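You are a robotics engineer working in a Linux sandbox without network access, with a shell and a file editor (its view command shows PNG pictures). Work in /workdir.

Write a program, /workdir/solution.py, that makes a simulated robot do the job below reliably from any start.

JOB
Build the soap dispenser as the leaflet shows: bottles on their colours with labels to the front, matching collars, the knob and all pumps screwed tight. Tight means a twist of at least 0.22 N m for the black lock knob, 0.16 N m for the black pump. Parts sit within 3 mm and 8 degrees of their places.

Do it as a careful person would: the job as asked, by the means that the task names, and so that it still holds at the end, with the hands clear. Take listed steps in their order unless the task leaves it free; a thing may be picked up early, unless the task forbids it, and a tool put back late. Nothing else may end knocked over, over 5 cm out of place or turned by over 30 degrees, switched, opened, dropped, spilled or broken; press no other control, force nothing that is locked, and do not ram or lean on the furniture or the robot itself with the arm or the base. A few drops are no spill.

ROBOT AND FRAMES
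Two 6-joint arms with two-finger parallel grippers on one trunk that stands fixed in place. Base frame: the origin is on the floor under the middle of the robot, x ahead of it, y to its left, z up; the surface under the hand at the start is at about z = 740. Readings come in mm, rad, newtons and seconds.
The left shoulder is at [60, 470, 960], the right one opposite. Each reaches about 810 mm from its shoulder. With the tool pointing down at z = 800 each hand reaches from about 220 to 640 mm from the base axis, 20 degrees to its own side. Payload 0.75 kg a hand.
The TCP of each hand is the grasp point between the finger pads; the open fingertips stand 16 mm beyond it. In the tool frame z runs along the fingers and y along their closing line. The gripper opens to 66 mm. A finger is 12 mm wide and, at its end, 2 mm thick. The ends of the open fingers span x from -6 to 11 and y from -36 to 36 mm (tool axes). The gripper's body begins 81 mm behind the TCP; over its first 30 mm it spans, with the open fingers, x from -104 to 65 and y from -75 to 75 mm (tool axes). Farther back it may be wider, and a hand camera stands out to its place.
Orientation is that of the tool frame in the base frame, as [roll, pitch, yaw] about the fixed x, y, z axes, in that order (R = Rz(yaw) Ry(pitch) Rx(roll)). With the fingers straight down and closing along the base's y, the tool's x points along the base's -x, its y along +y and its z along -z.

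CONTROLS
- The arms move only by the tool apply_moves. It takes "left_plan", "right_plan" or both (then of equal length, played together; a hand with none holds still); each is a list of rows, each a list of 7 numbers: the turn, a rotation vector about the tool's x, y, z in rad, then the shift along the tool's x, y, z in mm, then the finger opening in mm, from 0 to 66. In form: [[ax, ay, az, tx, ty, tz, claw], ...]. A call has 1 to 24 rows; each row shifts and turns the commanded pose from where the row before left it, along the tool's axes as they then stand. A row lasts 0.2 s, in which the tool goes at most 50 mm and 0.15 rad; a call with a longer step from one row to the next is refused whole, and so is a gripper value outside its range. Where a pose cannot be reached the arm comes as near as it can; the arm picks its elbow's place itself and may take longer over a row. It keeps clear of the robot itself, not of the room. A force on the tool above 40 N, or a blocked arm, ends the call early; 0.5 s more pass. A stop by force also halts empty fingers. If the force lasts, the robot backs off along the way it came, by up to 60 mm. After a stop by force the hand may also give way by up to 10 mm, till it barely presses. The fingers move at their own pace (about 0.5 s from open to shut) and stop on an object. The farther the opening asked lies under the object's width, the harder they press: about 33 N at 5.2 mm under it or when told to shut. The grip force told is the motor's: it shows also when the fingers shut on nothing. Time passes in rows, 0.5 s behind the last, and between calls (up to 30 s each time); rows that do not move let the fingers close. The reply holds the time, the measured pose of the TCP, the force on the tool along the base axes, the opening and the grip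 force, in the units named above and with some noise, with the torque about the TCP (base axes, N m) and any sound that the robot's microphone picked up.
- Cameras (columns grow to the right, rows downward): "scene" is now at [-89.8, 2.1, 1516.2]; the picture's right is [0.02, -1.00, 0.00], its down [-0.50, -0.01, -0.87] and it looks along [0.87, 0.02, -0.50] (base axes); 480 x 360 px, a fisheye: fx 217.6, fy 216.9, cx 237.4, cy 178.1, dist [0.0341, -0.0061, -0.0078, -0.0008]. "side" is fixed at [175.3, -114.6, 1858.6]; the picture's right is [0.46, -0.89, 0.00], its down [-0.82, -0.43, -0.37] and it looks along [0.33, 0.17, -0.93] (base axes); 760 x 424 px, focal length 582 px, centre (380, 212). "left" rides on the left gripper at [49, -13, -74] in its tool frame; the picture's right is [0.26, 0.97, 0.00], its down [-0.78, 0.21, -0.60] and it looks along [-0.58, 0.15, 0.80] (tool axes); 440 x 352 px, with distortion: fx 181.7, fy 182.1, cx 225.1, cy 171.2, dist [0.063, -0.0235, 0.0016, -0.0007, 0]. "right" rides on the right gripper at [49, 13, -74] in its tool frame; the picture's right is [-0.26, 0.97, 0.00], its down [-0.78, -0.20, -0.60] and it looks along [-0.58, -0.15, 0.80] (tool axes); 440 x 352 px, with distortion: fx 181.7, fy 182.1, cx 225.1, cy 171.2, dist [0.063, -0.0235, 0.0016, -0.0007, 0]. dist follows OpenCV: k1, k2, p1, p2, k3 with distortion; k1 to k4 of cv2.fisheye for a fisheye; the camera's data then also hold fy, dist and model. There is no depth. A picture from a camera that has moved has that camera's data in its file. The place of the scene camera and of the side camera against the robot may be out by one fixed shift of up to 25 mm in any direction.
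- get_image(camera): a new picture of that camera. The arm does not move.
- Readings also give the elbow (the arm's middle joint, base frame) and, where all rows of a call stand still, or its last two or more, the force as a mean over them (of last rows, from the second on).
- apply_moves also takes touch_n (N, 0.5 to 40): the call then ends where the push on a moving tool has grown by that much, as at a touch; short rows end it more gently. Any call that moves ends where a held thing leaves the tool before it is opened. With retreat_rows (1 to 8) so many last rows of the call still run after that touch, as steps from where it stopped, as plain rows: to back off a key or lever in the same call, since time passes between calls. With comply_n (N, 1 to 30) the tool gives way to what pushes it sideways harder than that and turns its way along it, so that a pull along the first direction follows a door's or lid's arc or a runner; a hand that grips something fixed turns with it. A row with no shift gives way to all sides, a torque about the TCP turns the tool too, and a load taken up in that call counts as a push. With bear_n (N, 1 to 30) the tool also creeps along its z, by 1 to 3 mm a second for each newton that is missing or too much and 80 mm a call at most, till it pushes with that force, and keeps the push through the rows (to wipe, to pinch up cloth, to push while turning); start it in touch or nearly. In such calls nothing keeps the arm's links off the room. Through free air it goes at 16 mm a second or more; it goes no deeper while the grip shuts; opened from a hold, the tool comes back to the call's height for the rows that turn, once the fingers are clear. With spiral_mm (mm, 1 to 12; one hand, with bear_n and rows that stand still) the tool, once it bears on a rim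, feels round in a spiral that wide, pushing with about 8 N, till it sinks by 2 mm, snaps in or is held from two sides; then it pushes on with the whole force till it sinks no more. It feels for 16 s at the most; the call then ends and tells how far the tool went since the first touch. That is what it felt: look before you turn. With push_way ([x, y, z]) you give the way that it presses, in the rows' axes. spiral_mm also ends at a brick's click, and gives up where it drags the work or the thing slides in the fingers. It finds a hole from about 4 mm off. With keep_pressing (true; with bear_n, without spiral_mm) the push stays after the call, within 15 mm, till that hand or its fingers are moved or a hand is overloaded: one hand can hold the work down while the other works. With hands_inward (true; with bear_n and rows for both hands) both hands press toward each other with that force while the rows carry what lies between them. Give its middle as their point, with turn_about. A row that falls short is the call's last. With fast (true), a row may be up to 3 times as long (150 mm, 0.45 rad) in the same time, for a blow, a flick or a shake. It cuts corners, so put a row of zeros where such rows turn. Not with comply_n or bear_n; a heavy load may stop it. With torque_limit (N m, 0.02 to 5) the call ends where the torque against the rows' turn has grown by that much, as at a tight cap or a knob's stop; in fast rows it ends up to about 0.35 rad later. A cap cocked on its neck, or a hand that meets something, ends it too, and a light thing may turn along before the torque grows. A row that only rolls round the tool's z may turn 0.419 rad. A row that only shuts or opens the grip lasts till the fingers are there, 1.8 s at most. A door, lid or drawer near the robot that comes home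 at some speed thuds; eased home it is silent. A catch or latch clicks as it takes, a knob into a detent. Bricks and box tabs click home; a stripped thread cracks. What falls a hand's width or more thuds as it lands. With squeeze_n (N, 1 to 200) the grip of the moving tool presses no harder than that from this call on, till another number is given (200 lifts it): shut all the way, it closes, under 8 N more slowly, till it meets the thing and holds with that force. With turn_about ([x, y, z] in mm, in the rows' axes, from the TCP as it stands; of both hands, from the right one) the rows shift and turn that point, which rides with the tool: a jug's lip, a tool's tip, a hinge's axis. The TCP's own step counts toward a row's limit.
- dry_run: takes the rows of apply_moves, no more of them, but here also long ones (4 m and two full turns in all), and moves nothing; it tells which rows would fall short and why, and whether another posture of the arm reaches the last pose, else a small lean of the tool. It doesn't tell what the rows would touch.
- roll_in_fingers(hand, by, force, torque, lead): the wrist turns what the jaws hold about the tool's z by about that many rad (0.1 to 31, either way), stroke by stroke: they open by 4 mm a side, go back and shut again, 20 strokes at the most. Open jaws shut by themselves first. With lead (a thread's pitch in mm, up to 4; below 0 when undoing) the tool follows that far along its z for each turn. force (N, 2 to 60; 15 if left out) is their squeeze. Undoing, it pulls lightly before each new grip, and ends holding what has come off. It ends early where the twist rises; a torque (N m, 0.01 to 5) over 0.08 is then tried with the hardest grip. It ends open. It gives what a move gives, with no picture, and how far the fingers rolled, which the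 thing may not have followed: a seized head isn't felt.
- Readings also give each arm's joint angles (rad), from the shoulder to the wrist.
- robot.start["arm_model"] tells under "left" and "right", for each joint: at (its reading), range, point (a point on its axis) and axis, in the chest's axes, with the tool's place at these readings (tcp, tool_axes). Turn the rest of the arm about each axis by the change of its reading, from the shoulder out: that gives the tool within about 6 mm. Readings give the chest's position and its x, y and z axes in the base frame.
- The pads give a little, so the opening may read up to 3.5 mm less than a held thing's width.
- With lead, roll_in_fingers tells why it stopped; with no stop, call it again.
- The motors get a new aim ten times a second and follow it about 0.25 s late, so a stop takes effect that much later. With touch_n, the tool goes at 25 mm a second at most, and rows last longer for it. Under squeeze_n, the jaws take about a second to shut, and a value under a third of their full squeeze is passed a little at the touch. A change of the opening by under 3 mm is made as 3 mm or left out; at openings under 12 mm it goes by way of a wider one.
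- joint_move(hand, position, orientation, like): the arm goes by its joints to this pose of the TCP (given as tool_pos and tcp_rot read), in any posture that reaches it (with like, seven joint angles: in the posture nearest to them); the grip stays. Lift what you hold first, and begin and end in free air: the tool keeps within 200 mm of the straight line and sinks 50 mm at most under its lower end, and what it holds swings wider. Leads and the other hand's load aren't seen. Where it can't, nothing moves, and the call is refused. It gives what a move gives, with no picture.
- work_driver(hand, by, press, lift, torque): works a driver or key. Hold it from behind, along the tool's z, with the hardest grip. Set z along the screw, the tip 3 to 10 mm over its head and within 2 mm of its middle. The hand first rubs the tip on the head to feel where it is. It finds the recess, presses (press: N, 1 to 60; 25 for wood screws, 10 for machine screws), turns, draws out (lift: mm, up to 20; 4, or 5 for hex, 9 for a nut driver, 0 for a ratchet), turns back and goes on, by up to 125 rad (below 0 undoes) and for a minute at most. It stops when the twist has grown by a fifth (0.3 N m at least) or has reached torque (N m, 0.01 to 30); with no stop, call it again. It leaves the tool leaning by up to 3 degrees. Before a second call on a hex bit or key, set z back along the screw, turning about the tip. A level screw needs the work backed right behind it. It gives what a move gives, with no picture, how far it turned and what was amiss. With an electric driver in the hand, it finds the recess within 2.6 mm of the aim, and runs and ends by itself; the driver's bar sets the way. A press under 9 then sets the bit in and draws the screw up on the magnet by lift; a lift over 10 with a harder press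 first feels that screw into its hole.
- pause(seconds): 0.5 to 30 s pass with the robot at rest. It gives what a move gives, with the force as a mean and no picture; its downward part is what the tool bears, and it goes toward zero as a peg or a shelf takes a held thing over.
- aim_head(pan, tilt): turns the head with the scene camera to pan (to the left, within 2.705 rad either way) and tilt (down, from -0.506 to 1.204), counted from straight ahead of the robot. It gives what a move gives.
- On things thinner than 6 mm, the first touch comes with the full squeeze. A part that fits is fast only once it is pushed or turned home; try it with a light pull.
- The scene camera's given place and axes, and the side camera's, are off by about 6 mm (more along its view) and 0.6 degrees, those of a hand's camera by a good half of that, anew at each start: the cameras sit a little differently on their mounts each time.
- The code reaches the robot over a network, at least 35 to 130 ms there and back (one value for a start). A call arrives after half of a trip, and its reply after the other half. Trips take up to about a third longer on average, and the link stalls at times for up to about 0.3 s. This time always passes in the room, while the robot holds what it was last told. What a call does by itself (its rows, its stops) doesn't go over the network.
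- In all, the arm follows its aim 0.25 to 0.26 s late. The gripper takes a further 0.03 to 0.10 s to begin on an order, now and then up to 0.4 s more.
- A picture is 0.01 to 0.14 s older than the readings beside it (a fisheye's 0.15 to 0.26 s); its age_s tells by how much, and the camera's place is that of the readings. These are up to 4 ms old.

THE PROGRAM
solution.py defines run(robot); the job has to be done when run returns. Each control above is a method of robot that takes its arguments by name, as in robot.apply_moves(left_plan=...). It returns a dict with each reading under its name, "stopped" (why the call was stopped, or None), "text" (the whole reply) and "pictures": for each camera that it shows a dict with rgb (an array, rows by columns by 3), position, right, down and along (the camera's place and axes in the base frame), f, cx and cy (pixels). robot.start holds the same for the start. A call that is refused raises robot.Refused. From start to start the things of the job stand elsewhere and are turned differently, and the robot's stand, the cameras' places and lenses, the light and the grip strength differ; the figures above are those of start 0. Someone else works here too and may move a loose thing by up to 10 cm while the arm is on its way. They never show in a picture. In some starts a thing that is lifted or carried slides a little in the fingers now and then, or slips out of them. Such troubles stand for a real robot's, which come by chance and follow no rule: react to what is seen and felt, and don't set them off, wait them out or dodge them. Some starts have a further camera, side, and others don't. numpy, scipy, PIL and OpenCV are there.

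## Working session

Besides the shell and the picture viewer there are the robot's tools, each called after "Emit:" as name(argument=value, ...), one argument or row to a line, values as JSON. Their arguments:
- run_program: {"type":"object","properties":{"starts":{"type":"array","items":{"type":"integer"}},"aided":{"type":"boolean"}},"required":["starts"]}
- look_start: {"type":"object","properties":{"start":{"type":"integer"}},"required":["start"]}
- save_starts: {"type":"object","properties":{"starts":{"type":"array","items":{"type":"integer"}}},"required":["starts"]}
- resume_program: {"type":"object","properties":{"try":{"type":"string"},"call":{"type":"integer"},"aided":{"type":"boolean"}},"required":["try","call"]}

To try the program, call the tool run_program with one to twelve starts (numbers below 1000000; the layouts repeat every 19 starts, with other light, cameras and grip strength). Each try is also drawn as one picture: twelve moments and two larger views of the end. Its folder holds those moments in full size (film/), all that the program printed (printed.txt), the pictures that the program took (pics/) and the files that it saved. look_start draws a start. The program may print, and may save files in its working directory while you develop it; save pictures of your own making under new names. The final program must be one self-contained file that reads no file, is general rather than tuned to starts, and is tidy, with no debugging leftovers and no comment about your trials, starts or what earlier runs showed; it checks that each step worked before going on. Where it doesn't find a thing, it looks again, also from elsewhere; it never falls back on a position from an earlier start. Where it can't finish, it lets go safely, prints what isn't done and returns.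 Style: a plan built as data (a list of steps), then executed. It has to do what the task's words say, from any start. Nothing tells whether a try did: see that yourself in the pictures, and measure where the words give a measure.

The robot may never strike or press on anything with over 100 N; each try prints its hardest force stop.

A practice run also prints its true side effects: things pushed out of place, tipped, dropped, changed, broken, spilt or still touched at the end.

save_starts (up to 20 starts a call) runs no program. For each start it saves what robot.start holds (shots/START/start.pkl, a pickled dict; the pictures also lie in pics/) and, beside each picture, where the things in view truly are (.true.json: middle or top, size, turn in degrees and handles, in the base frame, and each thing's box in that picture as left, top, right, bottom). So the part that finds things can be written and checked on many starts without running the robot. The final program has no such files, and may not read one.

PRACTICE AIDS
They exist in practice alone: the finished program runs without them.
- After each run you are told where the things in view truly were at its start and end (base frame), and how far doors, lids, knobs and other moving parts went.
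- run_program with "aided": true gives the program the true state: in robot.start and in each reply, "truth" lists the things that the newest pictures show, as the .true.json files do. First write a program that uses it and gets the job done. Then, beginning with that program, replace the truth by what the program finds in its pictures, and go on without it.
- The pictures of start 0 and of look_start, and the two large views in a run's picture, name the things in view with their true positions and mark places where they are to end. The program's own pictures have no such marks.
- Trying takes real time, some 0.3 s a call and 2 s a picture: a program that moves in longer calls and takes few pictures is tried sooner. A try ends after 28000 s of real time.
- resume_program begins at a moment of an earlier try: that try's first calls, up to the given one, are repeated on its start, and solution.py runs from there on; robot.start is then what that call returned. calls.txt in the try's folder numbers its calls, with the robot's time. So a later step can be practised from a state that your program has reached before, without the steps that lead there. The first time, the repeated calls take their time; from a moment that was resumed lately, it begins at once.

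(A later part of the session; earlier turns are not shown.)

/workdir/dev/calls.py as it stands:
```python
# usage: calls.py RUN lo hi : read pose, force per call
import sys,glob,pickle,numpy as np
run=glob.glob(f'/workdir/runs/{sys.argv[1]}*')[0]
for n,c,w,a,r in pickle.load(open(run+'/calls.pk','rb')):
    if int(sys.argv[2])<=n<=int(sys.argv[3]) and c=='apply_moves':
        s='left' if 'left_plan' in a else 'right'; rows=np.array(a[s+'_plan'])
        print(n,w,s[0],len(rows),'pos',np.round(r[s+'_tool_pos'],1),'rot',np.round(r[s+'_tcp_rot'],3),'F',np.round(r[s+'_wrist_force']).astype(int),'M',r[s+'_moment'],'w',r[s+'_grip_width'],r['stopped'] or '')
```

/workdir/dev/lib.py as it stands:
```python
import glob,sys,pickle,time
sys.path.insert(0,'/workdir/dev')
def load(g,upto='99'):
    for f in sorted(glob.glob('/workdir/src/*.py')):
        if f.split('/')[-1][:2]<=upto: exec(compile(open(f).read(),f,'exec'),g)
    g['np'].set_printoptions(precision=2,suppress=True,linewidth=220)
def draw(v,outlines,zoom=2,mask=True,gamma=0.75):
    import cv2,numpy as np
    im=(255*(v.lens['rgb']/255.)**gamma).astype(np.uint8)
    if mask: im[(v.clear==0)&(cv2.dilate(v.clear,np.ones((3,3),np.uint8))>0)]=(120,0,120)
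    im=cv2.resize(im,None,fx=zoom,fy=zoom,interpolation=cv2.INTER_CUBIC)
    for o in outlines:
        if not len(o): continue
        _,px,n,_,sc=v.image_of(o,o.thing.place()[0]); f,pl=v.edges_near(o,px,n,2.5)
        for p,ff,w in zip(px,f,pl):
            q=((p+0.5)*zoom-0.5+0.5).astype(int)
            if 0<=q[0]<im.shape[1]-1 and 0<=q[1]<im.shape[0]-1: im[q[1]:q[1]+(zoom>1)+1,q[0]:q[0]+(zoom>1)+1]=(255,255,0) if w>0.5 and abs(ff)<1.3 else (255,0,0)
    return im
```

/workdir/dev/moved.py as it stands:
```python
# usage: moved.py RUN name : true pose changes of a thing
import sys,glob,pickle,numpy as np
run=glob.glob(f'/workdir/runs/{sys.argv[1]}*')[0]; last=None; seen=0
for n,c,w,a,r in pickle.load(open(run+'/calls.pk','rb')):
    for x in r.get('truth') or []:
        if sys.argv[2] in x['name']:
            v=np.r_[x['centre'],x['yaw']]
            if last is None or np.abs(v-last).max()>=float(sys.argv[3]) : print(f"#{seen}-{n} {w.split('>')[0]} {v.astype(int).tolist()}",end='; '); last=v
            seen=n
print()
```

```bash
cd /workdir; F='s/  \(orbo\|grbo\|blbo\|orco\|grco\|blco\|plat\|knob\|rack\|stan\) [^)]*)//g; s/stops so far[^|]*|//; s/the commanded.*//'; awk '/STEP 9/,/STEP 10/' runs/032_start93/trace.txt | sed "$F" | cut -c1-150 | awk '!/ dip /' | head -90
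```

```text
#1648 t1577 STEP 9 set a pump into the orange bottle
#1648 t1577  plan pump right h1 cost 3.0 lean 0.85 
#1651 t1585   look r take 0.6s  pump 0.87/79 (-1,-0,0|-1)  pump 0.97/51 (-0,-2,-0|-0 t2:0)
#1653 t1588   look r take 0.3s  pump 0.93/81 (-1,0,0|-1)  pump 0.89/19 (-1,-2,-0|-0 t2:0)
#1655 t1590     settle [2] True off 0.0 12mrad z -1.2 q3 1.51
#1656 t1591     grip [1] 0 -> 31.9 F(2,0,0) grip 32.9
#1658 t1594   look r take 0.7s  ^pump 0.74/109 (-3,-3,-1|-1 t3:2)  pump 0.99/72 (-3,-1,-0|-0 t2:0)
#1658 t1594  plan pump right h1 cost 2.3 lean 0.90 
#1660 t1599  SPOUT turned 45.0
#1660 t1599   look r put 0.3s  ^pump 0.77/108 (4,5,-1|-45 t4:3)
#1666 t1611     settle [6] False off 49.6 27mrad z -43.0 q3 0.32
#1667 t1611   look r put>aim 0.3s  ^pump 0.71/113 (-2,8,0|-46 t5:4)
#1673 t1621     settle [6] False off 49.6 11mrad z -37.3 q3 0.31
#1674 t1621   look r put>aim 0.2s  ^pump 0.72/111 (-1,8,0|-46 t4:4)
#1680 t1631     settle [6] False off 55.5 27mrad z -24.3 q3 0.35
#1681 t1631   look r put>aim 0.2s  ^pump 0.73/113 (-2,7,-0|-46 t4:3)
#1683 t1634    >> put>aim>settle right hand out of reach, approached as far as the arm can: row 5 (row 5: the arm is stretched; short by 5.0 mm and 0.
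#1683 t1634     settle [2] False off 49.0 11mrad z -30.9 q3 0.24
#1683 t1634     lower [0] True (-3.6,-2.9,-31.0) F(0,1,-4) w 31.9
#1689 t1642     settle [6] False off 43.2 51mrad z -47.0 q3 0.39
#1690 t1642   look r put>aim 0.8s  ^pump 0.74/86 (1,8,1|-47 t9:8)
#1696 t1654     settle [6] False off 66.9 66mrad z -56.5 q3 0.28
#1697 t1654   look r put>aim 0.3s  ^pump 0.73/115 (-1,9,-1|-48 t10:8)
#1703 t1665     settle [6] False off 55.7 31mrad z -36.3 q3 0.36
#1704 t1665   look r put>aim 1.6s  ^pump 0.70/115 (-1,8,0|-48 t5:4)
#1710 t1677     settle [6] False off 60.1 51mrad z -37.0 q3 0.31
#1710 t1677     lower [0] True (-4.9,-4.4,-41.2) F(-4,-4,0) w 31.9
#1716 t1685    >> put>aim>settle right hand out of reach, approached as far as the arm can: row 4 (row 4: joint 2 at its end (1 is at the shoulder); s
#1716 t1685     settle [6] False off 52.9 37mrad z -21.4 q3 0.39
#1717 t1685   look r put>aim 0.7s  ^pump 0.65/115 (-1,8,-0|-48 t4:2)
#1718 t1687    >> put>aim>settle right hand out of reach, approached as far as the arm can: row 2 (row 2: joint 2 at its end (1 is at the shoulder); s
#1718 t1687     settle [1] False off 54.3 39mrad z -16.6 q3 0.42
#1719 t1687   look r put>aim 0.2s  ^pump 0.70/116 (-1,8,-1|-49 t4:2)
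#1720 t1688    >> put>aim>settle right hand out of reach, approached as far as the arm can: row 2 (row 2: joint 2 at its end (1 is at the shoulder); s
#1720 t1688     settle [1] False off 53.9 48mrad z -20.6 q3 0.36
#1721 t1688   look r put>aim 0.7s  ^pump 0.65/116 (-1,8,0|-49 t4:3)
#1722 t1690    >> put>aim>settle right hand out of reach, approached as far as the arm can: row 2 (row 2: joint 2 at its end (1 is at the shoulder); s
#1722 t1690     settle [1] False off 54.1 49mrad z -19.6 q3 0.43
#1722 t1690     lower [0] True (-2.1,-1.8,-19.6) F(2,0,4) w 31.9
#1723 t1690   look r put 0.3s  ^pump 0.61/114 (-1,7,-1|-49 t4:2)
#1725 t1693     grip [1] 48 -> 47.3 F(-8,-10,28) grip 0.2
#1727 t1694   look r put>confirm 1.6s  pump 0.00/17 (10,35,88|-0 t0:93)
#1729 t1699   look r put>confirm 1.2s  pump! 0.00/73 (10,35,88|-0 t0:93)
#1731 t1702   look r put>confirm 2.3s  pump! 0.00/60 (10,35,88|-0 t0:93)
#1733 t1709   look r put>confirm 3.0s NEW pump rack 0.93/122 (-4,-0,1|-1)  pump 0.85/93 (-1,1,-0|0 t93:93)  pump 0.83/101 (-2,-1,-0|-0 t2:0)
#1733 t1709     put [75] off (49.6,-19.8,-112.1) turn (66.4,69.2,-44.6)
#1733 t1709  plan pump right h1 cost 2.1 lean 1.00 
#1735 t1715   look r take 0.2s  pump 0.72/54 (-2,-1,0|-0 t91:90)  pump 0.87/104 (-2,-0,-0|-0)
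#1737 t1717   look r take 0.7s  pump 0.78/67 (-2,1,-0|-0 t91:90)  pump 0.85/114 (-8,9,0|2)
#1740 t1720     settle [3] True off 0.9 18mrad z -0.3 q3 1.64
#1741 t1721     grip [1] 0 -> 0.0 F(-1,-1,-0) grip 24.8
#1741 t1721  TROUBLE the fingers missed the pump
#1743 t1723     grip [1] 24.0 -> 24.1 F(-1,-0,-1) grip 0.0
#1744 t1725  plan pump right h1 cost 2.1 lean -1.00 
#1747 t1732   look r take 1.3s  pump 0.76/66 (-3,4,-0|-0 t91:90)  pump 0.85/93 (-7,7,0|6)
#1747 t1732  TROUBLE the pump is not as it was seen
#1749 t1735     grip [1] 48 -> 48.1 F(1,2,-0) grip 0.1
#1750 t1736  plan pump right h1 cost 2.1 lean 1.00 
#1753 t1743   look r take 0.2s  pump 0.82/25 (-3,7,0|-0 t91:90)  pump 0.88/82 (-8,8,-0|6)
#1755 t1745   look r take 0.2s  pump 0.79/102 (-8,9,0|5)
#1756 t1746     settle [1] True off 0.7 6mrad z -1.4 q3 1.90
#1757 t1748     grip [1] 0 -> 31.6 F(-3,-2,2) grip 33.5
#1759 t1750   look r take 0.2s  ^pump 0.83/104 (-9,11,0|2)
#1759 t1750  plan pump right h1 cost 1.1 lean 1.01 
#1761 t1754   look r put 0.2s  ^pump 0.94/82 (-14,11,-1|1)
#1763 t1756     settle [2] True off 1.3 7mrad z 11.8 q3 0.81
#1764 t1756   look r put>aim 0.2s  ^pump 0.94/83 (-14,11,-1|2 t1:2)
#1764 t1756     settle [0] True off 1.3 8mrad z 11.8 q3 0.81
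#1766 t1759     lower [2] True (-0.2,1.1,-4.3) F(1,1,2) w 31.6
#1768 t1762    >> put>aim>settle heard: thud |  stopped in row 6 (right hand): the held thing left the tool; 
#1768 t1762     settle [2] False off 8.1 25mrad z -30.7 q3 0.97
#1769 t1762   look r put>aim 1.1s  ^pump 0.02/27 (0,20,90|0 t3:93)
#1771 t1766     settle [2] True off 1.3 3mrad z 5.5 q3 0.88
#1772 t1766   look r put>aim 1.2s  ^pump! 0.10/37 (-2,39,124|0 t0:93)
#1775 t1770     settle [3] True off 1.9 17mrad z 7.0 q3 0.89
#1775 t1770  TROUBLE the pump slipped out of the fingers
#1777 t1771     grip [1] 24.0 -> 24.1 F(-3,-6,-2) grip 0.0
#1778 t1773  plan pump right h2 cost 11.5 lean -1.57 via [ 380. -200.]
#1780 t1781   look r take 0.2s  pump 0.63/130 (-4,9,1|-0 t91:90)
#1782 t1784   look r take 2.7s  pump! 0.01/129 (-23,2,5|-0 t91:82)
#1782 t1784  TROUBLE the pump is not as it was seen
#1784 t1788     grip [1] 26 -> 26.1 F(-5,-3,22) grip 3.8
#1788 t1797   look l seek 3.1s NEW pump orbo 0.98/100 (-3,1,0|1)  pump 0.79/70 (0,2,-2|-0 t92:93)  pump 0.97/82 (-6,-2,4|-0 t92:90)
#1788 t1797  plan pump left h1 cost 1.6 lean 1.00 
#1791 t1807   look l take 0.3s  pump 0.86/117 (-0,2,-1|0 t93:93)  pump 0.67/12 (-5,-2,3|-0 t92:90)
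#1793 t1810   look l take 0.7s  pump 0.66/126 (-0,1,-1|0 t93:93)
#1795 t1812     settle [2] True off 0.4 9mrad z -1.8 q3 1.45
#1796 t1814     grip [1] 0 -> 31.3 F(-0,-0,0) grip 33.0
#1798 t1816   look l take 1.2s  ^pump 0.51/100 (3,-1,18|0 t95:70)
#1798 t1816  plan pump left h1 cost 0.0 lean 1.06 
```

```bash
cd /workdir; G='s/  */ /g; s/stops so far[^|]*|//; s/the commanded.*//'; for r in 032_start93 032_start90 032_start94; do echo $r; awk '/STEP 5/,/STEP 6/' runs/$r/trace.txt | grep -a " on \|strokes\|turned" | sed "$G" > /tmp/k.txt; wc -l < /tmp/k.txt; head -9 /tmp/k.txt | cut -c1-130; echo ...; tail -9 /tmp/k.txt | cut -c1-130; done
```

```text
032_start93
780
#162 t240 strokes right lean 0.55 span 0.7
#167 t248 on [1] True 0.65 made 0.62 twist 0.09 lead 36 w 27.5 slant 0.24 F(-6,-6,-2) M(-0.38,-0.35,0.10)
#171 t252 on [1] True -0.62 made -0.61 twist -0.05 lead -2 w 45.5 slant -0.07 F(-3,-2,1) M(-0.10,0.15,-0.04)
#177 t258 on [1] True 0.65 made 0.62 twist 0.04 lead 33 w 27.0 slant 0.23 F(6,6,4) M(-0.67,-0.01,0.03)
#181 t262 on [1] True -0.62 made -0.61 twist -0.01 lead -11 w 46.1 slant -0.08 F(2,1,-1) M(0.11,-0.07,-0.01)
#186 t266 on [1] False 0.65 made 0.36 twist -0.05 lead 0 w 27.0 slant 0.11 F(-0,-0,4) M(-0.18,0.11,-0.05)
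#187 t267 on [1] True 0.03 made 0.36 twist -0.01 lead 33 w 27.0 slant 0.11 F(6,6,6) M(-0.57,-0.01,-0.01)
#188 t268 on [1] True 0.03 made 0.37 twist 0.04 lead 51 w 27.0 slant 0.12 F(2,1,2) M(-0.36,-0.37,0.04)
#189 t268 on [1] True 0.03 made 0.40 twist 0.09 lead 51 w 27.0 slant 0.13 F(7,6,2) M(-0.45,-0.42,0.09)
...
#1533 t1429 on [1] True 0.03 made 0.44 twist 0.32 lead 78 w 27.3 slant 0.14 F(-8,-6,5) M(-0.47,-0.51,0.33)
#1534 t1430 on [1] True 0.03 made 0.47 twist 0.27 lead 75 w 27.5 slant 0.15 F(-6,-5,5) M(-0.53,-0.36,0.27)
#1538 t1434 on [1] True -0.47 made -0.46 twist -0.16 lead -15 w 46.4 slant -0.09 F(-1,-0,6) M(0.14,0.24,-0.15)
#1546 t1440 on [1] False 0.65 made 0.07 twist -0.10 lead 0 w 26.7 slant -0.04 F(-4,-3,3) M(0.48,0.24,-0.10)
#1547 t1441 on [1] True 0.03 made 0.07 twist -0.04 lead 44 w 26.7 slant -0.04 F(-6,-6,3) M(0.12,-0.23,-0.04)
#1548 t1442 on [1] True 0.03 made 0.07 twist 0.25 lead 68 w 26.7 slant -0.04 F(-8,-8,1) M(0.16,-0.08,0.25)
#1549 t1443 on [1] True 0.03 made 0.09 twist 0.40 lead 82 w 26.7 slant -0.03 F(2,0,5) M(-0.08,0.16,0.39)
#1553 t1446 turned [np.float64(46.24)]
#1553 t1446 STEP 6 put the blue collar on its bottle
032_start90
125
#247 t389 strokes right lean 0.45 span 1.0
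#253 t398 on [1] True 0.95 made 0.91 twist 0.06 lead 40 w 28.4 slant 0.23 F(-0,1,5) M(-0.64,0.01,0.06)
#257 t402 on [1] True -0.91 made -0.91 twist 0.02 lead -7 w 46.2 slant -0.14 F(4,4,-0) M(0.03,0.03,0.02)
#261 t406 on [1] True 0.95 made 0.91 twist 0.05 lead 43 w 28.1 slant 0.23 F(5,4,5) M(-0.70,-0.08,0.04)
#265 t410 on [1] True -0.91 made -0.91 twist -0.03 lead -2 w 46.2 slant -0.15 F(-5,-4,-2) M(0.08,-0.07,-0.02)
#269 t415 on [1] True 0.95 made 0.94 twist 0.03 lead 12 w 27.3 slant 0.24 F(2,0,-2) M(-0.05,-0.03,0.02)
#273 t420 on [1] True -0.94 made -0.95 twist -0.02 lead 3 w 46.2 slant -0.15 F(2,1,-1) M(-0.12,0.05,-0.02)
#277 t424 on [1] True 0.95 made 0.92 twist 0.06 lead 40 w 28.6 slant 0.23 F(-7,-6,-3) M(-0.58,-0.33,0.05)
#281 t428 on [1] True -0.92 made -0.91 twist -0.10 lead -9 w 45.6 slant -0.15 F(5,5,2) M(-0.06,0.18,-0.09)
...
#691 t831 on [1] True 0.03 made 0.42 twist 0.20 lead 50 w 26.5 slant 0.02 F(7,6,7) M(-0.43,-0.03,0.20)
#692 t832 on [1] True 0.03 made 0.43 twist 0.26 lead 65 w 26.5 slant 0.03 F(-1,-1,2) M(-0.35,-0.43,0.26)
#693 t833 on [1] True 0.03 made 0.46 twist 0.28 lead 68 w 26.5 slant 0.04 F(1,-0,0) M(-0.52,-0.17,0.28)
#694 t834 on [1] True 0.03 made 0.49 twist 0.30 lead 66 w 26.7 slant 0.05 F(4,1,4) M(-0.53,-0.17,0.29)
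#695 t835 on [1] True 0.03 made 0.52 twist 0.32 lead 69 w 26.7 slant 0.07 F(-7,-7,0) M(-0.35,-0.50,0.32)
#696 t835 on [1] True 0.03 made 0.54 twist 0.36 lead 73 w 26.7 slant 0.08 F(7,5,6) M(-0.57,-0.15,0.35)
#697 t836 on [1] True 0.03 made 0.57 twist 0.41 lead 74 w 27.0 slant 0.09 F(-4,-4,1) M(-0.29,-0.50,0.41)
#701 t840 turned [np.float64(39.99)]
#701 t840 STEP 6 put the blue collar on its bottle
032_start94
40
#286 t488 strokes right lean 0.28 span 2.4
#292 t499 on [1] True 2.40 made 2.39 twist 0.04 lead 13 w 27.9 slant 0.25 F(-3,-4,-1) M(-0.16,-0.05,0.04)
#296 t504 on [1] True -2.39 made -2.39 twist -0.00 lead -5 w 45.9 slant -0.25 F(3,4,0) M(-0.06,0.01,0.00)
#301 t509 on [1] True 2.40 made 2.39 twist 0.10 lead 7 w 28.3 slant 0.25 F(-2,-1,-1) M(-0.36,0.19,0.10)
#305 t514 on [1] True -2.39 made -2.39 twist 0.00 lead -5 w 46.3 slant -0.25 F(4,4,2) M(-0.08,0.11,0.01)
#311 t521 on [1] True 2.40 made 2.39 twist 0.10 lead 15 w 29.4 slant 0.25 F(7,8,6) M(-0.65,0.25,0.09)
#315 t526 on [1] True -2.39 made -2.38 twist 0.04 lead -4 w 46.3 slant -0.26 F(2,3,0) M(0.05,-0.11,0.04)
#318 t530 on [1] True 2.40 made 2.39 twist 0.01 lead 16 w 27.7 slant 0.25 F(-5,-5,-1) M(-0.12,-0.12,0.02)
#322 t535 on [1] True -2.39 made -2.38 twist -0.02 lead -5 w 45.6 slant -0.26 F(-0,1,1) M(0.00,-0.01,-0.02)
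...
#434 t664 on [1] False 2.40 made 1.67 twist -0.14 lead 0 w 27.4 slant 0.12 F(3,3,4) M(-0.34,0.16,-0.14)
#435 t665 on [1] True 0.03 made 1.67 twist 0.01 lead 31 w 27.2 slant 0.12 F(-0,1,3) M(-0.54,-0.11,0.01)
#436 t666 on [1] True 0.03 made 1.69 twist 0.16 lead 41 w 27.4 slant 0.12 F(-3,-3,5) M(-0.46,0.03,0.16)
#437 t666 on [1] True 0.03 made 1.72 twist 0.19 lead 43 w 27.6 slant 0.13 F(3,3,10) M(-0.53,0.04,0.19)
#438 t667 on [1] True 0.03 made 1.73 twist 0.22 lead 56 w 27.9 slant 0.14 F(-4,-4,5) M(-0.40,-0.34,0.23)
#439 t668 on [1] True 0.03 made 1.75 twist 0.35 lead 65 w 27.9 slant 0.14 F(0,-1,3) M(-0.48,-0.06,0.35)
#440 t669 on [1] True 0.03 made 1.78 twist 0.45 lead 68 w 28.1 slant 0.15 F(1,0,4) M(-0.38,-0.04,0.45)
#444 t673 turned [np.float64(37.61)]
#444 t673 STEP 6 put the orange collar on its bottle
```

```bash
cd /workdir; grep -a "^#17\(35\|37\|47\|53\|55\|59\|61\|64\|69\) .*look" runs/032_start93/trace.txt | cut -c1-400; python3 dev/moved.py 032_start93 "oak pump rack" 2 | cut -c1-500; python3 dev/calls.py 032_start93 1734 1741 | cut -c1-130; cd dev; python3 replay.py 032_start93:1735 032_start93:1737 032_start93:1761 032_start93:1764 > /dev/null
```

```text
#1735 t1715   look r take 0.2s  rack 0.85/244 (-4,-0,1|-1)  plat 0.91/23 (-1,-0,-0|-0)  pump 0.72/54 (-2,-1,0|-0 t91:90)  pump 0.87/104 (-2,-0,-0|-0)
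#1737 t1717   look r take 0.7s  rack 0.83/234 (-7,9,1|1)  pump 0.78/67 (-2,1,-0|-0 t91:90)  pump 0.85/114 (-8,9,0|2)
#1747 t1732   look r take 1.3s  blbo 0.00/16 (-0,-0,1|0)  plat 0.00/12 (-1,-0,-0|-0)  blco 0.00/8 (-1,1,-1|0)  pump 0.76/66 (-3,4,-0|-0 t91:90)  rack 0.95/160 (-5,9,1|1)  pump 0.85/93 (-7,7,0|6)
#1753 t1743   look r take 0.2s  rack 0.96/255 (-6,10,0|1)  plat 0.73/21 (-1,-0,0|0)  pump 0.82/25 (-3,7,0|-0 t91:90)  pump 0.88/82 (-8,8,-0|6)
#1755 t1745   look r take 0.2s  rack 0.92/179 (-6,11,0|1)  pump 0.79/102 (-8,9,0|5)
#1759 t1750   look r take 0.2s  rack 1.00/35 (-7,11,0|1)  ^pump 0.83/104 (-9,11,0|2)
#1761 t1754   look r put 0.2s  ^pump 0.94/82 (-14,11,-1|1)
#1764 t1756   look r put>aim 0.2s  ^pump 0.94/83 (-14,11,-1|2 t1:2)
#1769 t1762   look r put>aim 1.1s  ^pump 0.02/27 (0,20,90|0 t3:93)  orbo 0.69/74 (-13,11,0|0)  grbo 0.58/56 (-13,10,0|-1)  plat 0.66/54 (-13,11,0|-1)  orco 0.68/26 (-12,11,-0|0)  grco 0.25/20 (-13,12,-1|0)  knob 0.53/21 (-13,12,-0|-0)
#0-1 survey [517, -297, 794, -85]; #1656-1657 take [520, -297, 794, -85]; #1735-1736 take [525, -310, 794, -86]; #1737-1738 take [529, -328, 794, -87]; #1740-1741 take [537, -326, 794, -91]; #1780-1781 take [544, -319, 794, -88]; 
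1734 take>travel r 11 pos [ 450.  -175.1  893.2] rot [-2.952  1.037  2.787] F [0 2 0] M [-0.07, -0.01, -0.16] w 48.1 
1736 take r 6 pos [ 499.8 -196.2  860.4] rot [-2.986  1.037  2.777] F [-5 -4  4] M [-0.08, 0.05, -0.15] w 48.1 
1738 take>settle r 4 pos [ 510.4 -219.9  868.7] rot [-3.023  1.035  2.733] F [ 5  5 -4] M [-0.07, 0.0, -0.16] w 48.1 
1739 take>settle r 1 pos [ 511.1 -220.   869.1] rot [-3.028  1.035  2.728] F [-1  0 -4] M [-0.1, -0.04, -0.12] w 48.1 
1740 take>settle r 1 pos [ 512.6 -218.7  870.6] rot [-3.058  1.042  2.703] F [ 2  1 -2] M [-0.05, 0.02, -0.18] w 48.1 
1741 take>grip r 1 pos [ 513.1 -217.7  870.8] rot [-3.061  1.042  2.705] F [-1 -1  0] M [0.02, -0.01, 0.13] w 0.0 
```

View /tmp/v.png

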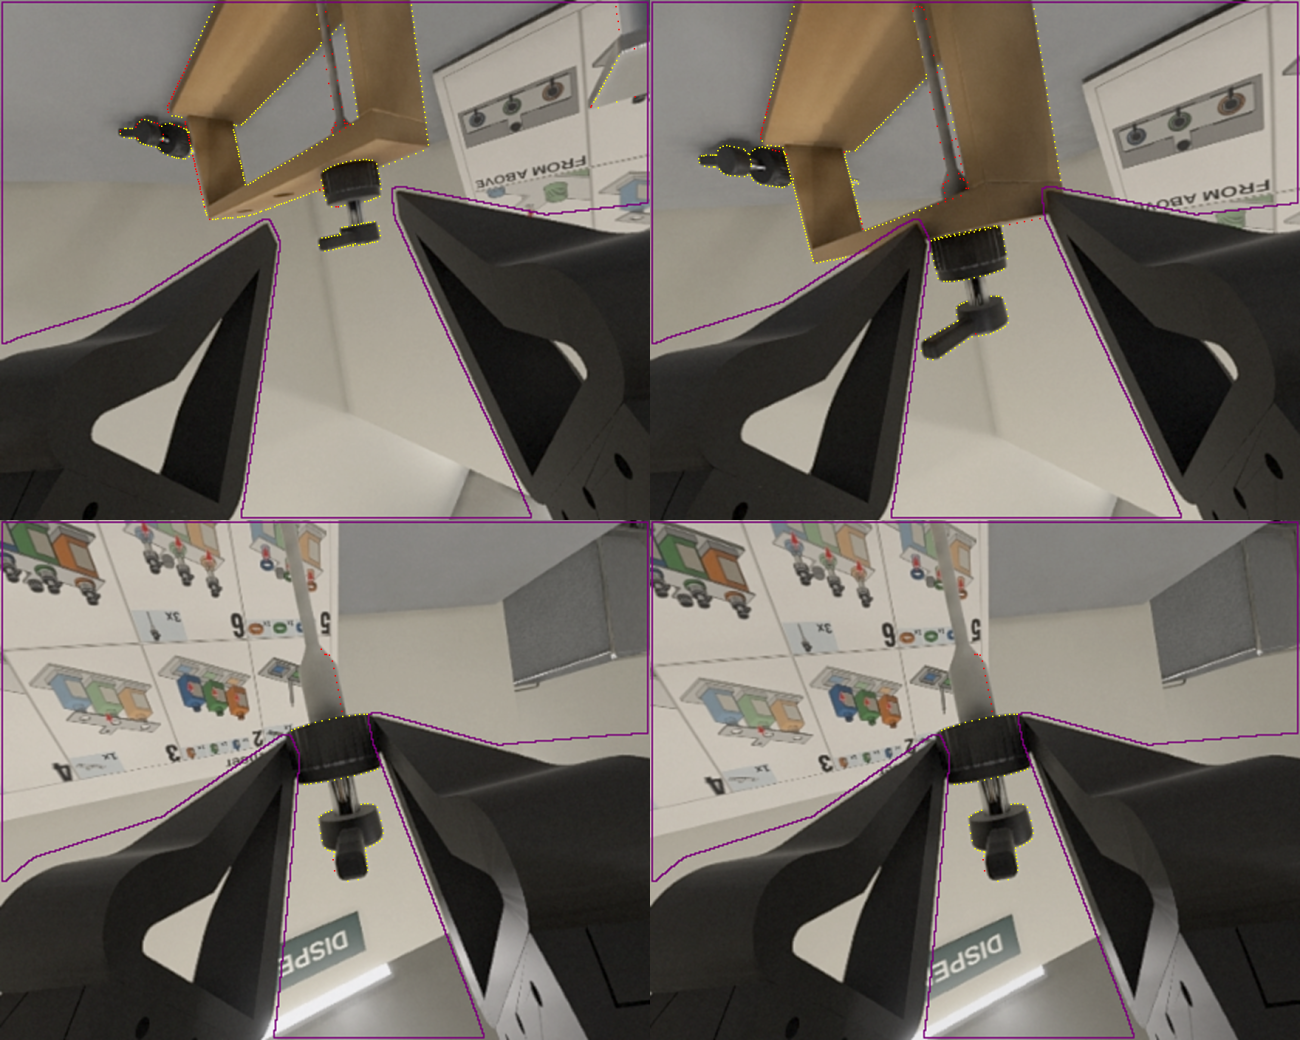

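```bash
cd /workdir; wc -l src/*.py; cat src/10_math.py src/20_motion.py
```

```text
   174 src/10_math.py
   205 src/20_motion.py
   189 src/30_shapes.py
   127 src/40_belief.py
   304 src/50_vision.py
   200 src/55_search.py
   216 src/60_planning.py
   163 src/70_cell.py
   334 src/80_steps.py
    81 src/90_run.py
  1993 total
import contextlib
import copy
from collections import namedtuple

import cv2
import numpy as np
from scipy.spatial.transform import Rotation

# ---------------------------------------------------------------- geometry

UP = np.array([0.0, 0.0, 1.0])
SIDE = {"left": -1, "right": 1}
UPPER_ARM, FOREARM, HAND = np.array([60.0, 0.0, 300.0]), 300.0, 199.7
JOINT_LOW = np.array([-2.9, -1.7, 0.33, -2.3, 0.22, -2.92])
JOINT_HIGH = np.array([2.9, 1.16, 2.90, 2.3, 2.10, 2.92])


class Trouble(Exception):
    """A step did not come off as planned."""


class NoWay(Trouble):
    """No plan was found, and nothing has moved."""


def rx(a):
    c, s = np.cos(a), np.sin(a)
    return np.array([[1.0, 0, 0], [0, c, -s], [0, s, c]])


def ry(a):
    c, s = np.cos(a), np.sin(a)
    return np.array([[c, 0, s], [0, 1.0, 0], [-s, 0, c]])


def rz(a):
    c, s = np.cos(a), np.sin(a)
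    return np.array([[c, -s, 0], [s, c, 0], [0, 0, 1.0]])


def turned(vector):
    return cv2.Rodrigues(np.asarray(vector, float))[0]


def turn_of(R):
    return Rotation.from_matrix(R).as_rotvec()


def wrap(a):
    return (a + np.pi) % (2 * np.pi) - np.pi


def norm(v):
    return np.linalg.norm(v, axis=-1)


def unit(v):
    v = np.asarray(v, float)
    return v / (norm(v)[..., None] + 1e-12)


def frame(R=None, p=(0, 0, 0)):
    T = np.eye(4)
    if R is not None:
        T[:3, :3] = R
    T[:3, 3] = p
    return T


def inverse(T):
    return frame(T[:3, :3].T, -T[:3, :3].T @ T[:3, 3])


def apply(T, points):
    return np.asarray(points, float) @ T[:3, :3].T + T[:3, 3]


def apply_each(poses, points):
    return points @ np.swapaxes(poses[..., :3, :3], -1, -2) + poses[..., None, :3, 3]


def shifted(T, by):
    T = T.copy()
    T[..., :3, 3] += by
    return T


def lifted(T, by):
    return shifted(T, UP * by)


def backed(T, by):
    """A tool pose drawn back along the fingers."""
    return shifted(T, -by * T[..., :3, 2])


def spun(T, centre, angle):
    """A pose turned about the upright axis through centre."""
    return frame(rz(angle), centre - rz(angle) @ centre) @ T


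def apart(A, B):
    """The distance and the angle between two poses."""
    return norm(A[:3, 3] - B[:3, 3]), norm(turn_of(A[:3, :3].T @ B[:3, :3]))


def nudge(v):
    """The frame of a small turn v[:3] and shift v[3:]."""
    return frame(turned(v[:3]), v[3:])


def between(A, B, share):
    R = A[:3, :3] @ turned(share * turn_of(A[:3, :3].T @ B[:3, :3]))
    return frame(R, A[:3, 3] + share * (B[:3, 3] - A[:3, 3]))


def heading(T):
    return np.arctan2(T[1, 0], T[0, 0])


def upright(T):
    return T[2, 2] > 0.8


def pointing(yaw, lean=0.0):
    """Tool axes: the fingers point down, leaning toward the direction yaw, where the camera looks."""
    return rz(yaw) @ ry(np.pi - lean)


def shoulder(side):
    return np.array([60.0, -470.0 * SIDE[side], 960.0])


def arm_frames(side, q):
    """The elbow, the tool's frame, and the axis of each joint with a point on it."""
    s, base = SIDE[side], shoulder(side)
    R1 = rz(s * q[0])
    R2 = R1 @ ry(q[1])
    elbow = base + R2 @ UPPER_ARM
    R3 = R2 @ ry(q[2])
    wrist = elbow + FOREARM * R3[:, 2]
    R4 = R3 @ rz(s * q[3])
    R6 = R4 @ ry(q[4]) @ rz(s * q[5])
    axes = np.array([s * UP, R1[:, 1], R1[:, 1], s * R3[:, 2], R4[:, 1], s * R6[:, 2]])
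    return frame(R6, wrist + HAND * R6[:, 2]), axes, np.array([base, base, elbow, wrist, wrist, wrist])


def forward(side, q):
    return arm_frames(side, q)[0]


def joints_for(side, T):
    """Joint angles of tool poses, elbow up; a pose too far off gives a straight elbow."""
    s = SIDE[side]
    w = T[..., :3, 3] - HAND * T[..., :3, 2] - shoulder(side)
    bearing, radius = np.arctan2(w[..., 1], w[..., 0]), norm(w[..., :2])
    upper, crank = norm(UPPER_ARM), np.arctan2(UPPER_ARM[0], UPPER_ARM[2])
    bend = np.arccos(np.clip((norm(w) ** 2 - upper ** 2 - FOREARM ** 2) / (2 * upper * FOREARM), -1, 1))
    lift = np.arctan2(radius, w[..., 2]) - np.arctan2(FOREARM * np.sin(bend), upper + FOREARM * np.cos(bend))
    out = np.stack([np.cos(bearing), np.sin(bearing), 0 * bearing], -1)
    cos, sin = np.cos(lift + bend)[..., None], np.sin(lift + bend)[..., None]
    M = np.stack([cos * out - sin * UP, out @ rz(-np.pi / 2), sin * out + cos * UP], -2) @ T[..., :3, :3]
    return np.stack([s * bearing, lift - crank, bend + crank, s * np.arctan2(M[..., 1, 2], M[..., 0, 2]),
                     np.arccos(np.clip(M[..., 2, 2], -1, 1)), s * np.arctan2(M[..., 2, 1], -M[..., 2, 0])], -1)


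def within_reach(side, T):
    """Tool poses, drawn toward the shoulder as far as is needed to keep the elbow bent."""
    w = T[..., :3, 3] - HAND * T[..., :3, 2] - shoulder(side)
    return shifted(T, -unit(w) * np.maximum(norm(w) - 598, 0)[..., None])


def within_limits(q):
    return bool(np.all(q > JOINT_LOW) and np.all(q < JOINT_HIGH))
# ---------------------------------------------------------------- motion

FRICTION = np.array([3.0, 12.0, 8.0, 3.0, 3.0, 2.5]) * 1e-3
DEAD_BAND = np.array([0.7, 0.9, 1.1, 2.0, 1.6, 2.0]) * 1e-3
OPEN = 66.0


class Link:
    """The robot's controls, keeping the newest readings."""

    def __init__(self, robot):
        self.robot, self.readings = robot, robot.start

    def call(self, control, **arguments):
        reply = getattr(self.robot, control)(**arguments)
        if "left_tool_pos" in reply:
            self.readings = reply
        return reply


class Arm:
    """One arm. Poses are true ones: the readings, corrected by the joint offsets that the pictures give."""

    def __init__(self, link, side, belief):
        self.link, self.side = link, side
        self.hand, self.camera = Calibration(belief, side, self.read_joints), Camera(belief)
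        self.camera.mount(link.readings["pictures"][side], HAND_CAMERA_DOUBT, self.hand)
        self.command, self.claw, self.parked, self.shunned = self.read_pose(), OPEN, False, []
        self.slide = np.array([-FRICTION, FRICTION])

    def offsets(self):
        return self.hand.offsets()

    def reading(self, name):
        return self.link.readings[f"{self.side}_{name}"]

    def read_pose(self):
        return frame(Rotation.from_euler("xyz", self.reading("tcp_rot")).as_matrix(), self.reading("tool_pos"))

    def read_joints(self):
        return joints_for(self.side, self.read_pose())

    def joints(self):
        return self.read_joints() + self.offsets()

    def pose(self):
        return forward(self.side, self.joints())

    def width(self):
        return self.reading("grip_width")

    def lead(self):
        """How far the command of each joint is ahead of the joint."""
        return joints_for(self.side, self.command) - self.read_joints()

    def commands_for(self, path):
        """Commanded poses that take the joints along path, each led by its friction in the way it goes."""
        anchor, commands = self.joints(), []
        lead = np.clip(self.lead(), *np.array([[0.7, 0.3], [0.3, 0.7]]) @ self.slide)
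        for q in path:
            going = np.abs(q - anchor) > DEAD_BAND
            lead = np.where(going, np.where(q > anchor, self.slide[1], self.slide[0]), lead)
            anchor = np.where(going, q, anchor)
            aim = anchor + lead - self.offsets()
            aim[2] = max(aim[2], 0.27)
            commands.append(forward(self.side, aim))
        return commands

    def rows_for(self, commands):
        rows, last = [], self.command
        for goal in commands:
            step = inverse(last) @ goal
            turn = turn_of(step[:3, :3])
            if norm(step[:3, 3]) < 1e-3 and norm(turn[:2]) < 1e-5:
                count = int(abs(turn[2]) / 0.41) + 1
                rows += [[0.0, 0.0, float(turn[2]) / count, 0.0, 0.0, 0.0, self.claw]] * count
            else:
                count = int(max(norm(step[:3, 3]) / 48, norm(turn) / 0.145)) + 1
                poses = [between(last, goal, k / count) for k in range(count + 1)]
                steps = [inverse(a) @ b for a, b in zip(poses, poses[1:])]
                rows += [[*turn_of(step[:3, :3]).tolist(), *step[:3, 3].tolist(), self.claw] for step in steps]
            last = goal
        return rows

    def account(self, rows, reply):
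        """Keeps track of the commanded pose after a call."""
        if reply["stopped"] or "out of reach" in reply["text"]:
            self.command = self.read_pose()
            return False
        for row in rows:
            self.command = self.command @ nudge(np.array(row[:6]))
        return True

    def send(self, rows, **options):
        """Runs rows; tells whether all of them ran."""
        for k in range(0, len(rows), 24):
            reply = self.link.call("apply_moves", **{f"{self.side}_plan": rows[k:k + 24]}, **options)
            if not self.account(rows[k:k + 24], reply):
                return False
        return True

    def learn_friction(self, before):
        """After a move in free air: notes the lead at which each joint slid, or did not yet."""
        moved, lead = self.read_joints() - before, self.lead()
        for j in range(6):
            low, high = self.slide[:, j]
            if abs(moved[j]) > 0.06:
                change = 0.6 * (lead[j] - (high if moved[j] > 0 else low))
                low, high = low + change, high + change
            elif moved[j] > 2 * DEAD_BAND[j]:
                low, high = low + 0.4 * (lead[j] - high), lead[j]
            elif moved[j] < -2 * DEAD_BAND[j]:
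                low, high = lead[j], high + 0.4 * (lead[j] - low)
            low, high = min(low, lead[j]), max(high, lead[j])
            spare = (high - low) - np.clip(high - low, 0.6 * FRICTION[j], 4 * FRICTION[j])
            if lead[j] > (low + high) / 2:
                low += spare
            else:
                high -= spare
            self.slide[:, j] = low, high

    def follow(self, path, free=True, **options):
        before = self.read_joints()
        done = self.send(self.rows_for(self.commands_for(path)), **options)
        if done and free:
            self.learn_friction(before)
        return done

    def line(self, goal, speed=30.0, start=None):
        """Joint path of a straight move, eased at both ends; speed in mm a row."""
        start = self.pose() if start is None else start
        step = inverse(start) @ goal
        size = max(norm(step[:3, 3]) / speed, norm(turn_of(step[:3, :3])) / min(0.11, speed / 200))
        count = int(np.ceil(1.3 * size)) + (size > 0.25)
        shares = np.arange(1, max(count, 1) + 1) / max(count, 1)
        shares = 0.4 * shares + 0.3 * (1 - np.cos(np.pi * shares))
        return [joints_for(self.side, between(start, goal, share)) for share in shares]

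    def go(self, goal, speed=30.0, free=True, **options):
        return self.follow(self.line(goal, speed), free, **options)

    def level(self, point):
        return apply(self.pose(), point)[2]

    def dipped(self, q, point, level):
        """Joint angles q with the shoulder alone turned, so that a point of the tool comes to a level."""
        q = q.copy()
        for _ in range(2):
            pose, axes, points = arm_frames(self.side, q)
            spot = apply(pose, point)
            q[1] += (level - spot[2]) / np.cross(axes[1], spot - points[1])[2]
        return q

    def dip(self, point, level, free=False, first=()):
        """Raises or lowers the hand by the shoulder alone: friction cannot bend that arc, and it presses but lightly."""
        start, count = first[-1] if first else self.joints(), int(abs(level - self.level(point)) / 4) + 1
        return self.follow([*first, *np.linspace(start, self.dipped(start, point, level), count + 1)[1:]], free)

    def trimmed(self, goal, point):
        """Joint angles from which a dip brings a point of the tool to its goal; the heavy joints move in jerks and are left alone."""
        pose, axes, points = arm_frames(self.side, self.dipped(self.joints(), point, apply(goal, point)[2]))
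        weights, light = np.array([1, 1, 0.1, 30, 30, 120]), np.array([1, 0, 0, 1, 1, 1])
        effects = np.c_[np.cross(axes, apply(pose, point) - points), axes] * weights * light[:, None]
        wanted = np.r_[apply(goal, point) - apply(pose, point), turn_of(goal[:3, :3] @ pose[:3, :3].T)] * weights
        return self.joints() + np.linalg.lstsq(effects.T, wanted, rcond=1e-3)[0]

    def miss(self, goal, point):
        """By how far, and by what angle, a point of the tool would miss its goal in a dip."""
        pose = forward(self.side, self.dipped(self.joints(), point, apply(goal, point)[2]))
        return norm(apply(goal, point) - apply(pose, point)), apart(pose, goal)[1]

    def settle(self, goal, point, within=0.8, above=0.0, slack=2.0):
        """Small corrections in free air until a point of the tool is at its goal, or a short dip above it."""
        level = apply(goal, point)[2]
        for attempt in range(6):
            off, turn = self.miss(goal, point)
            rise = self.level(point) - level - above
            high_enough = abs(rise) < slack * (1 + 0.2 * attempt)
            if off > 5 or turn > 0.03 or abs(rise) > 12:
                path = self.line(forward(self.side, self.dipped(joints_for(self.side, goal), point, level + above)), 15.0)
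            elif off > within * (1 + 0.15 * attempt) or not high_enough:
                q = self.trimmed(goal, point)
                path = [q if high_enough else self.dipped(q, point, level + above)]
            else:
                return True
            if not self.follow(path):
                break
        return False

    def grip(self, opening):
        self.claw = float(opening)
        for _ in range(3):
            if self.send([[0, 0, 0, 0, 0, 0, self.claw]]):
                break
        return self.width()

    def let_go(self, opening, retreat):
        """Takes the pressure off, opens the fingers and draws back along them."""
        self.go(self.pose(), free=False)
        self.grip(opening)
        self.go(within_reach(self.side, backed(self.pose(), retreat)), 20.0)

    def twist_about(self, centre):
        """The torque on the tool about the upright axis through centre."""
        return self.reading("moment")[2] + np.cross(self.pose()[:3, 3] - centre, self.reading("wrist_force"))[2] / 1000
```

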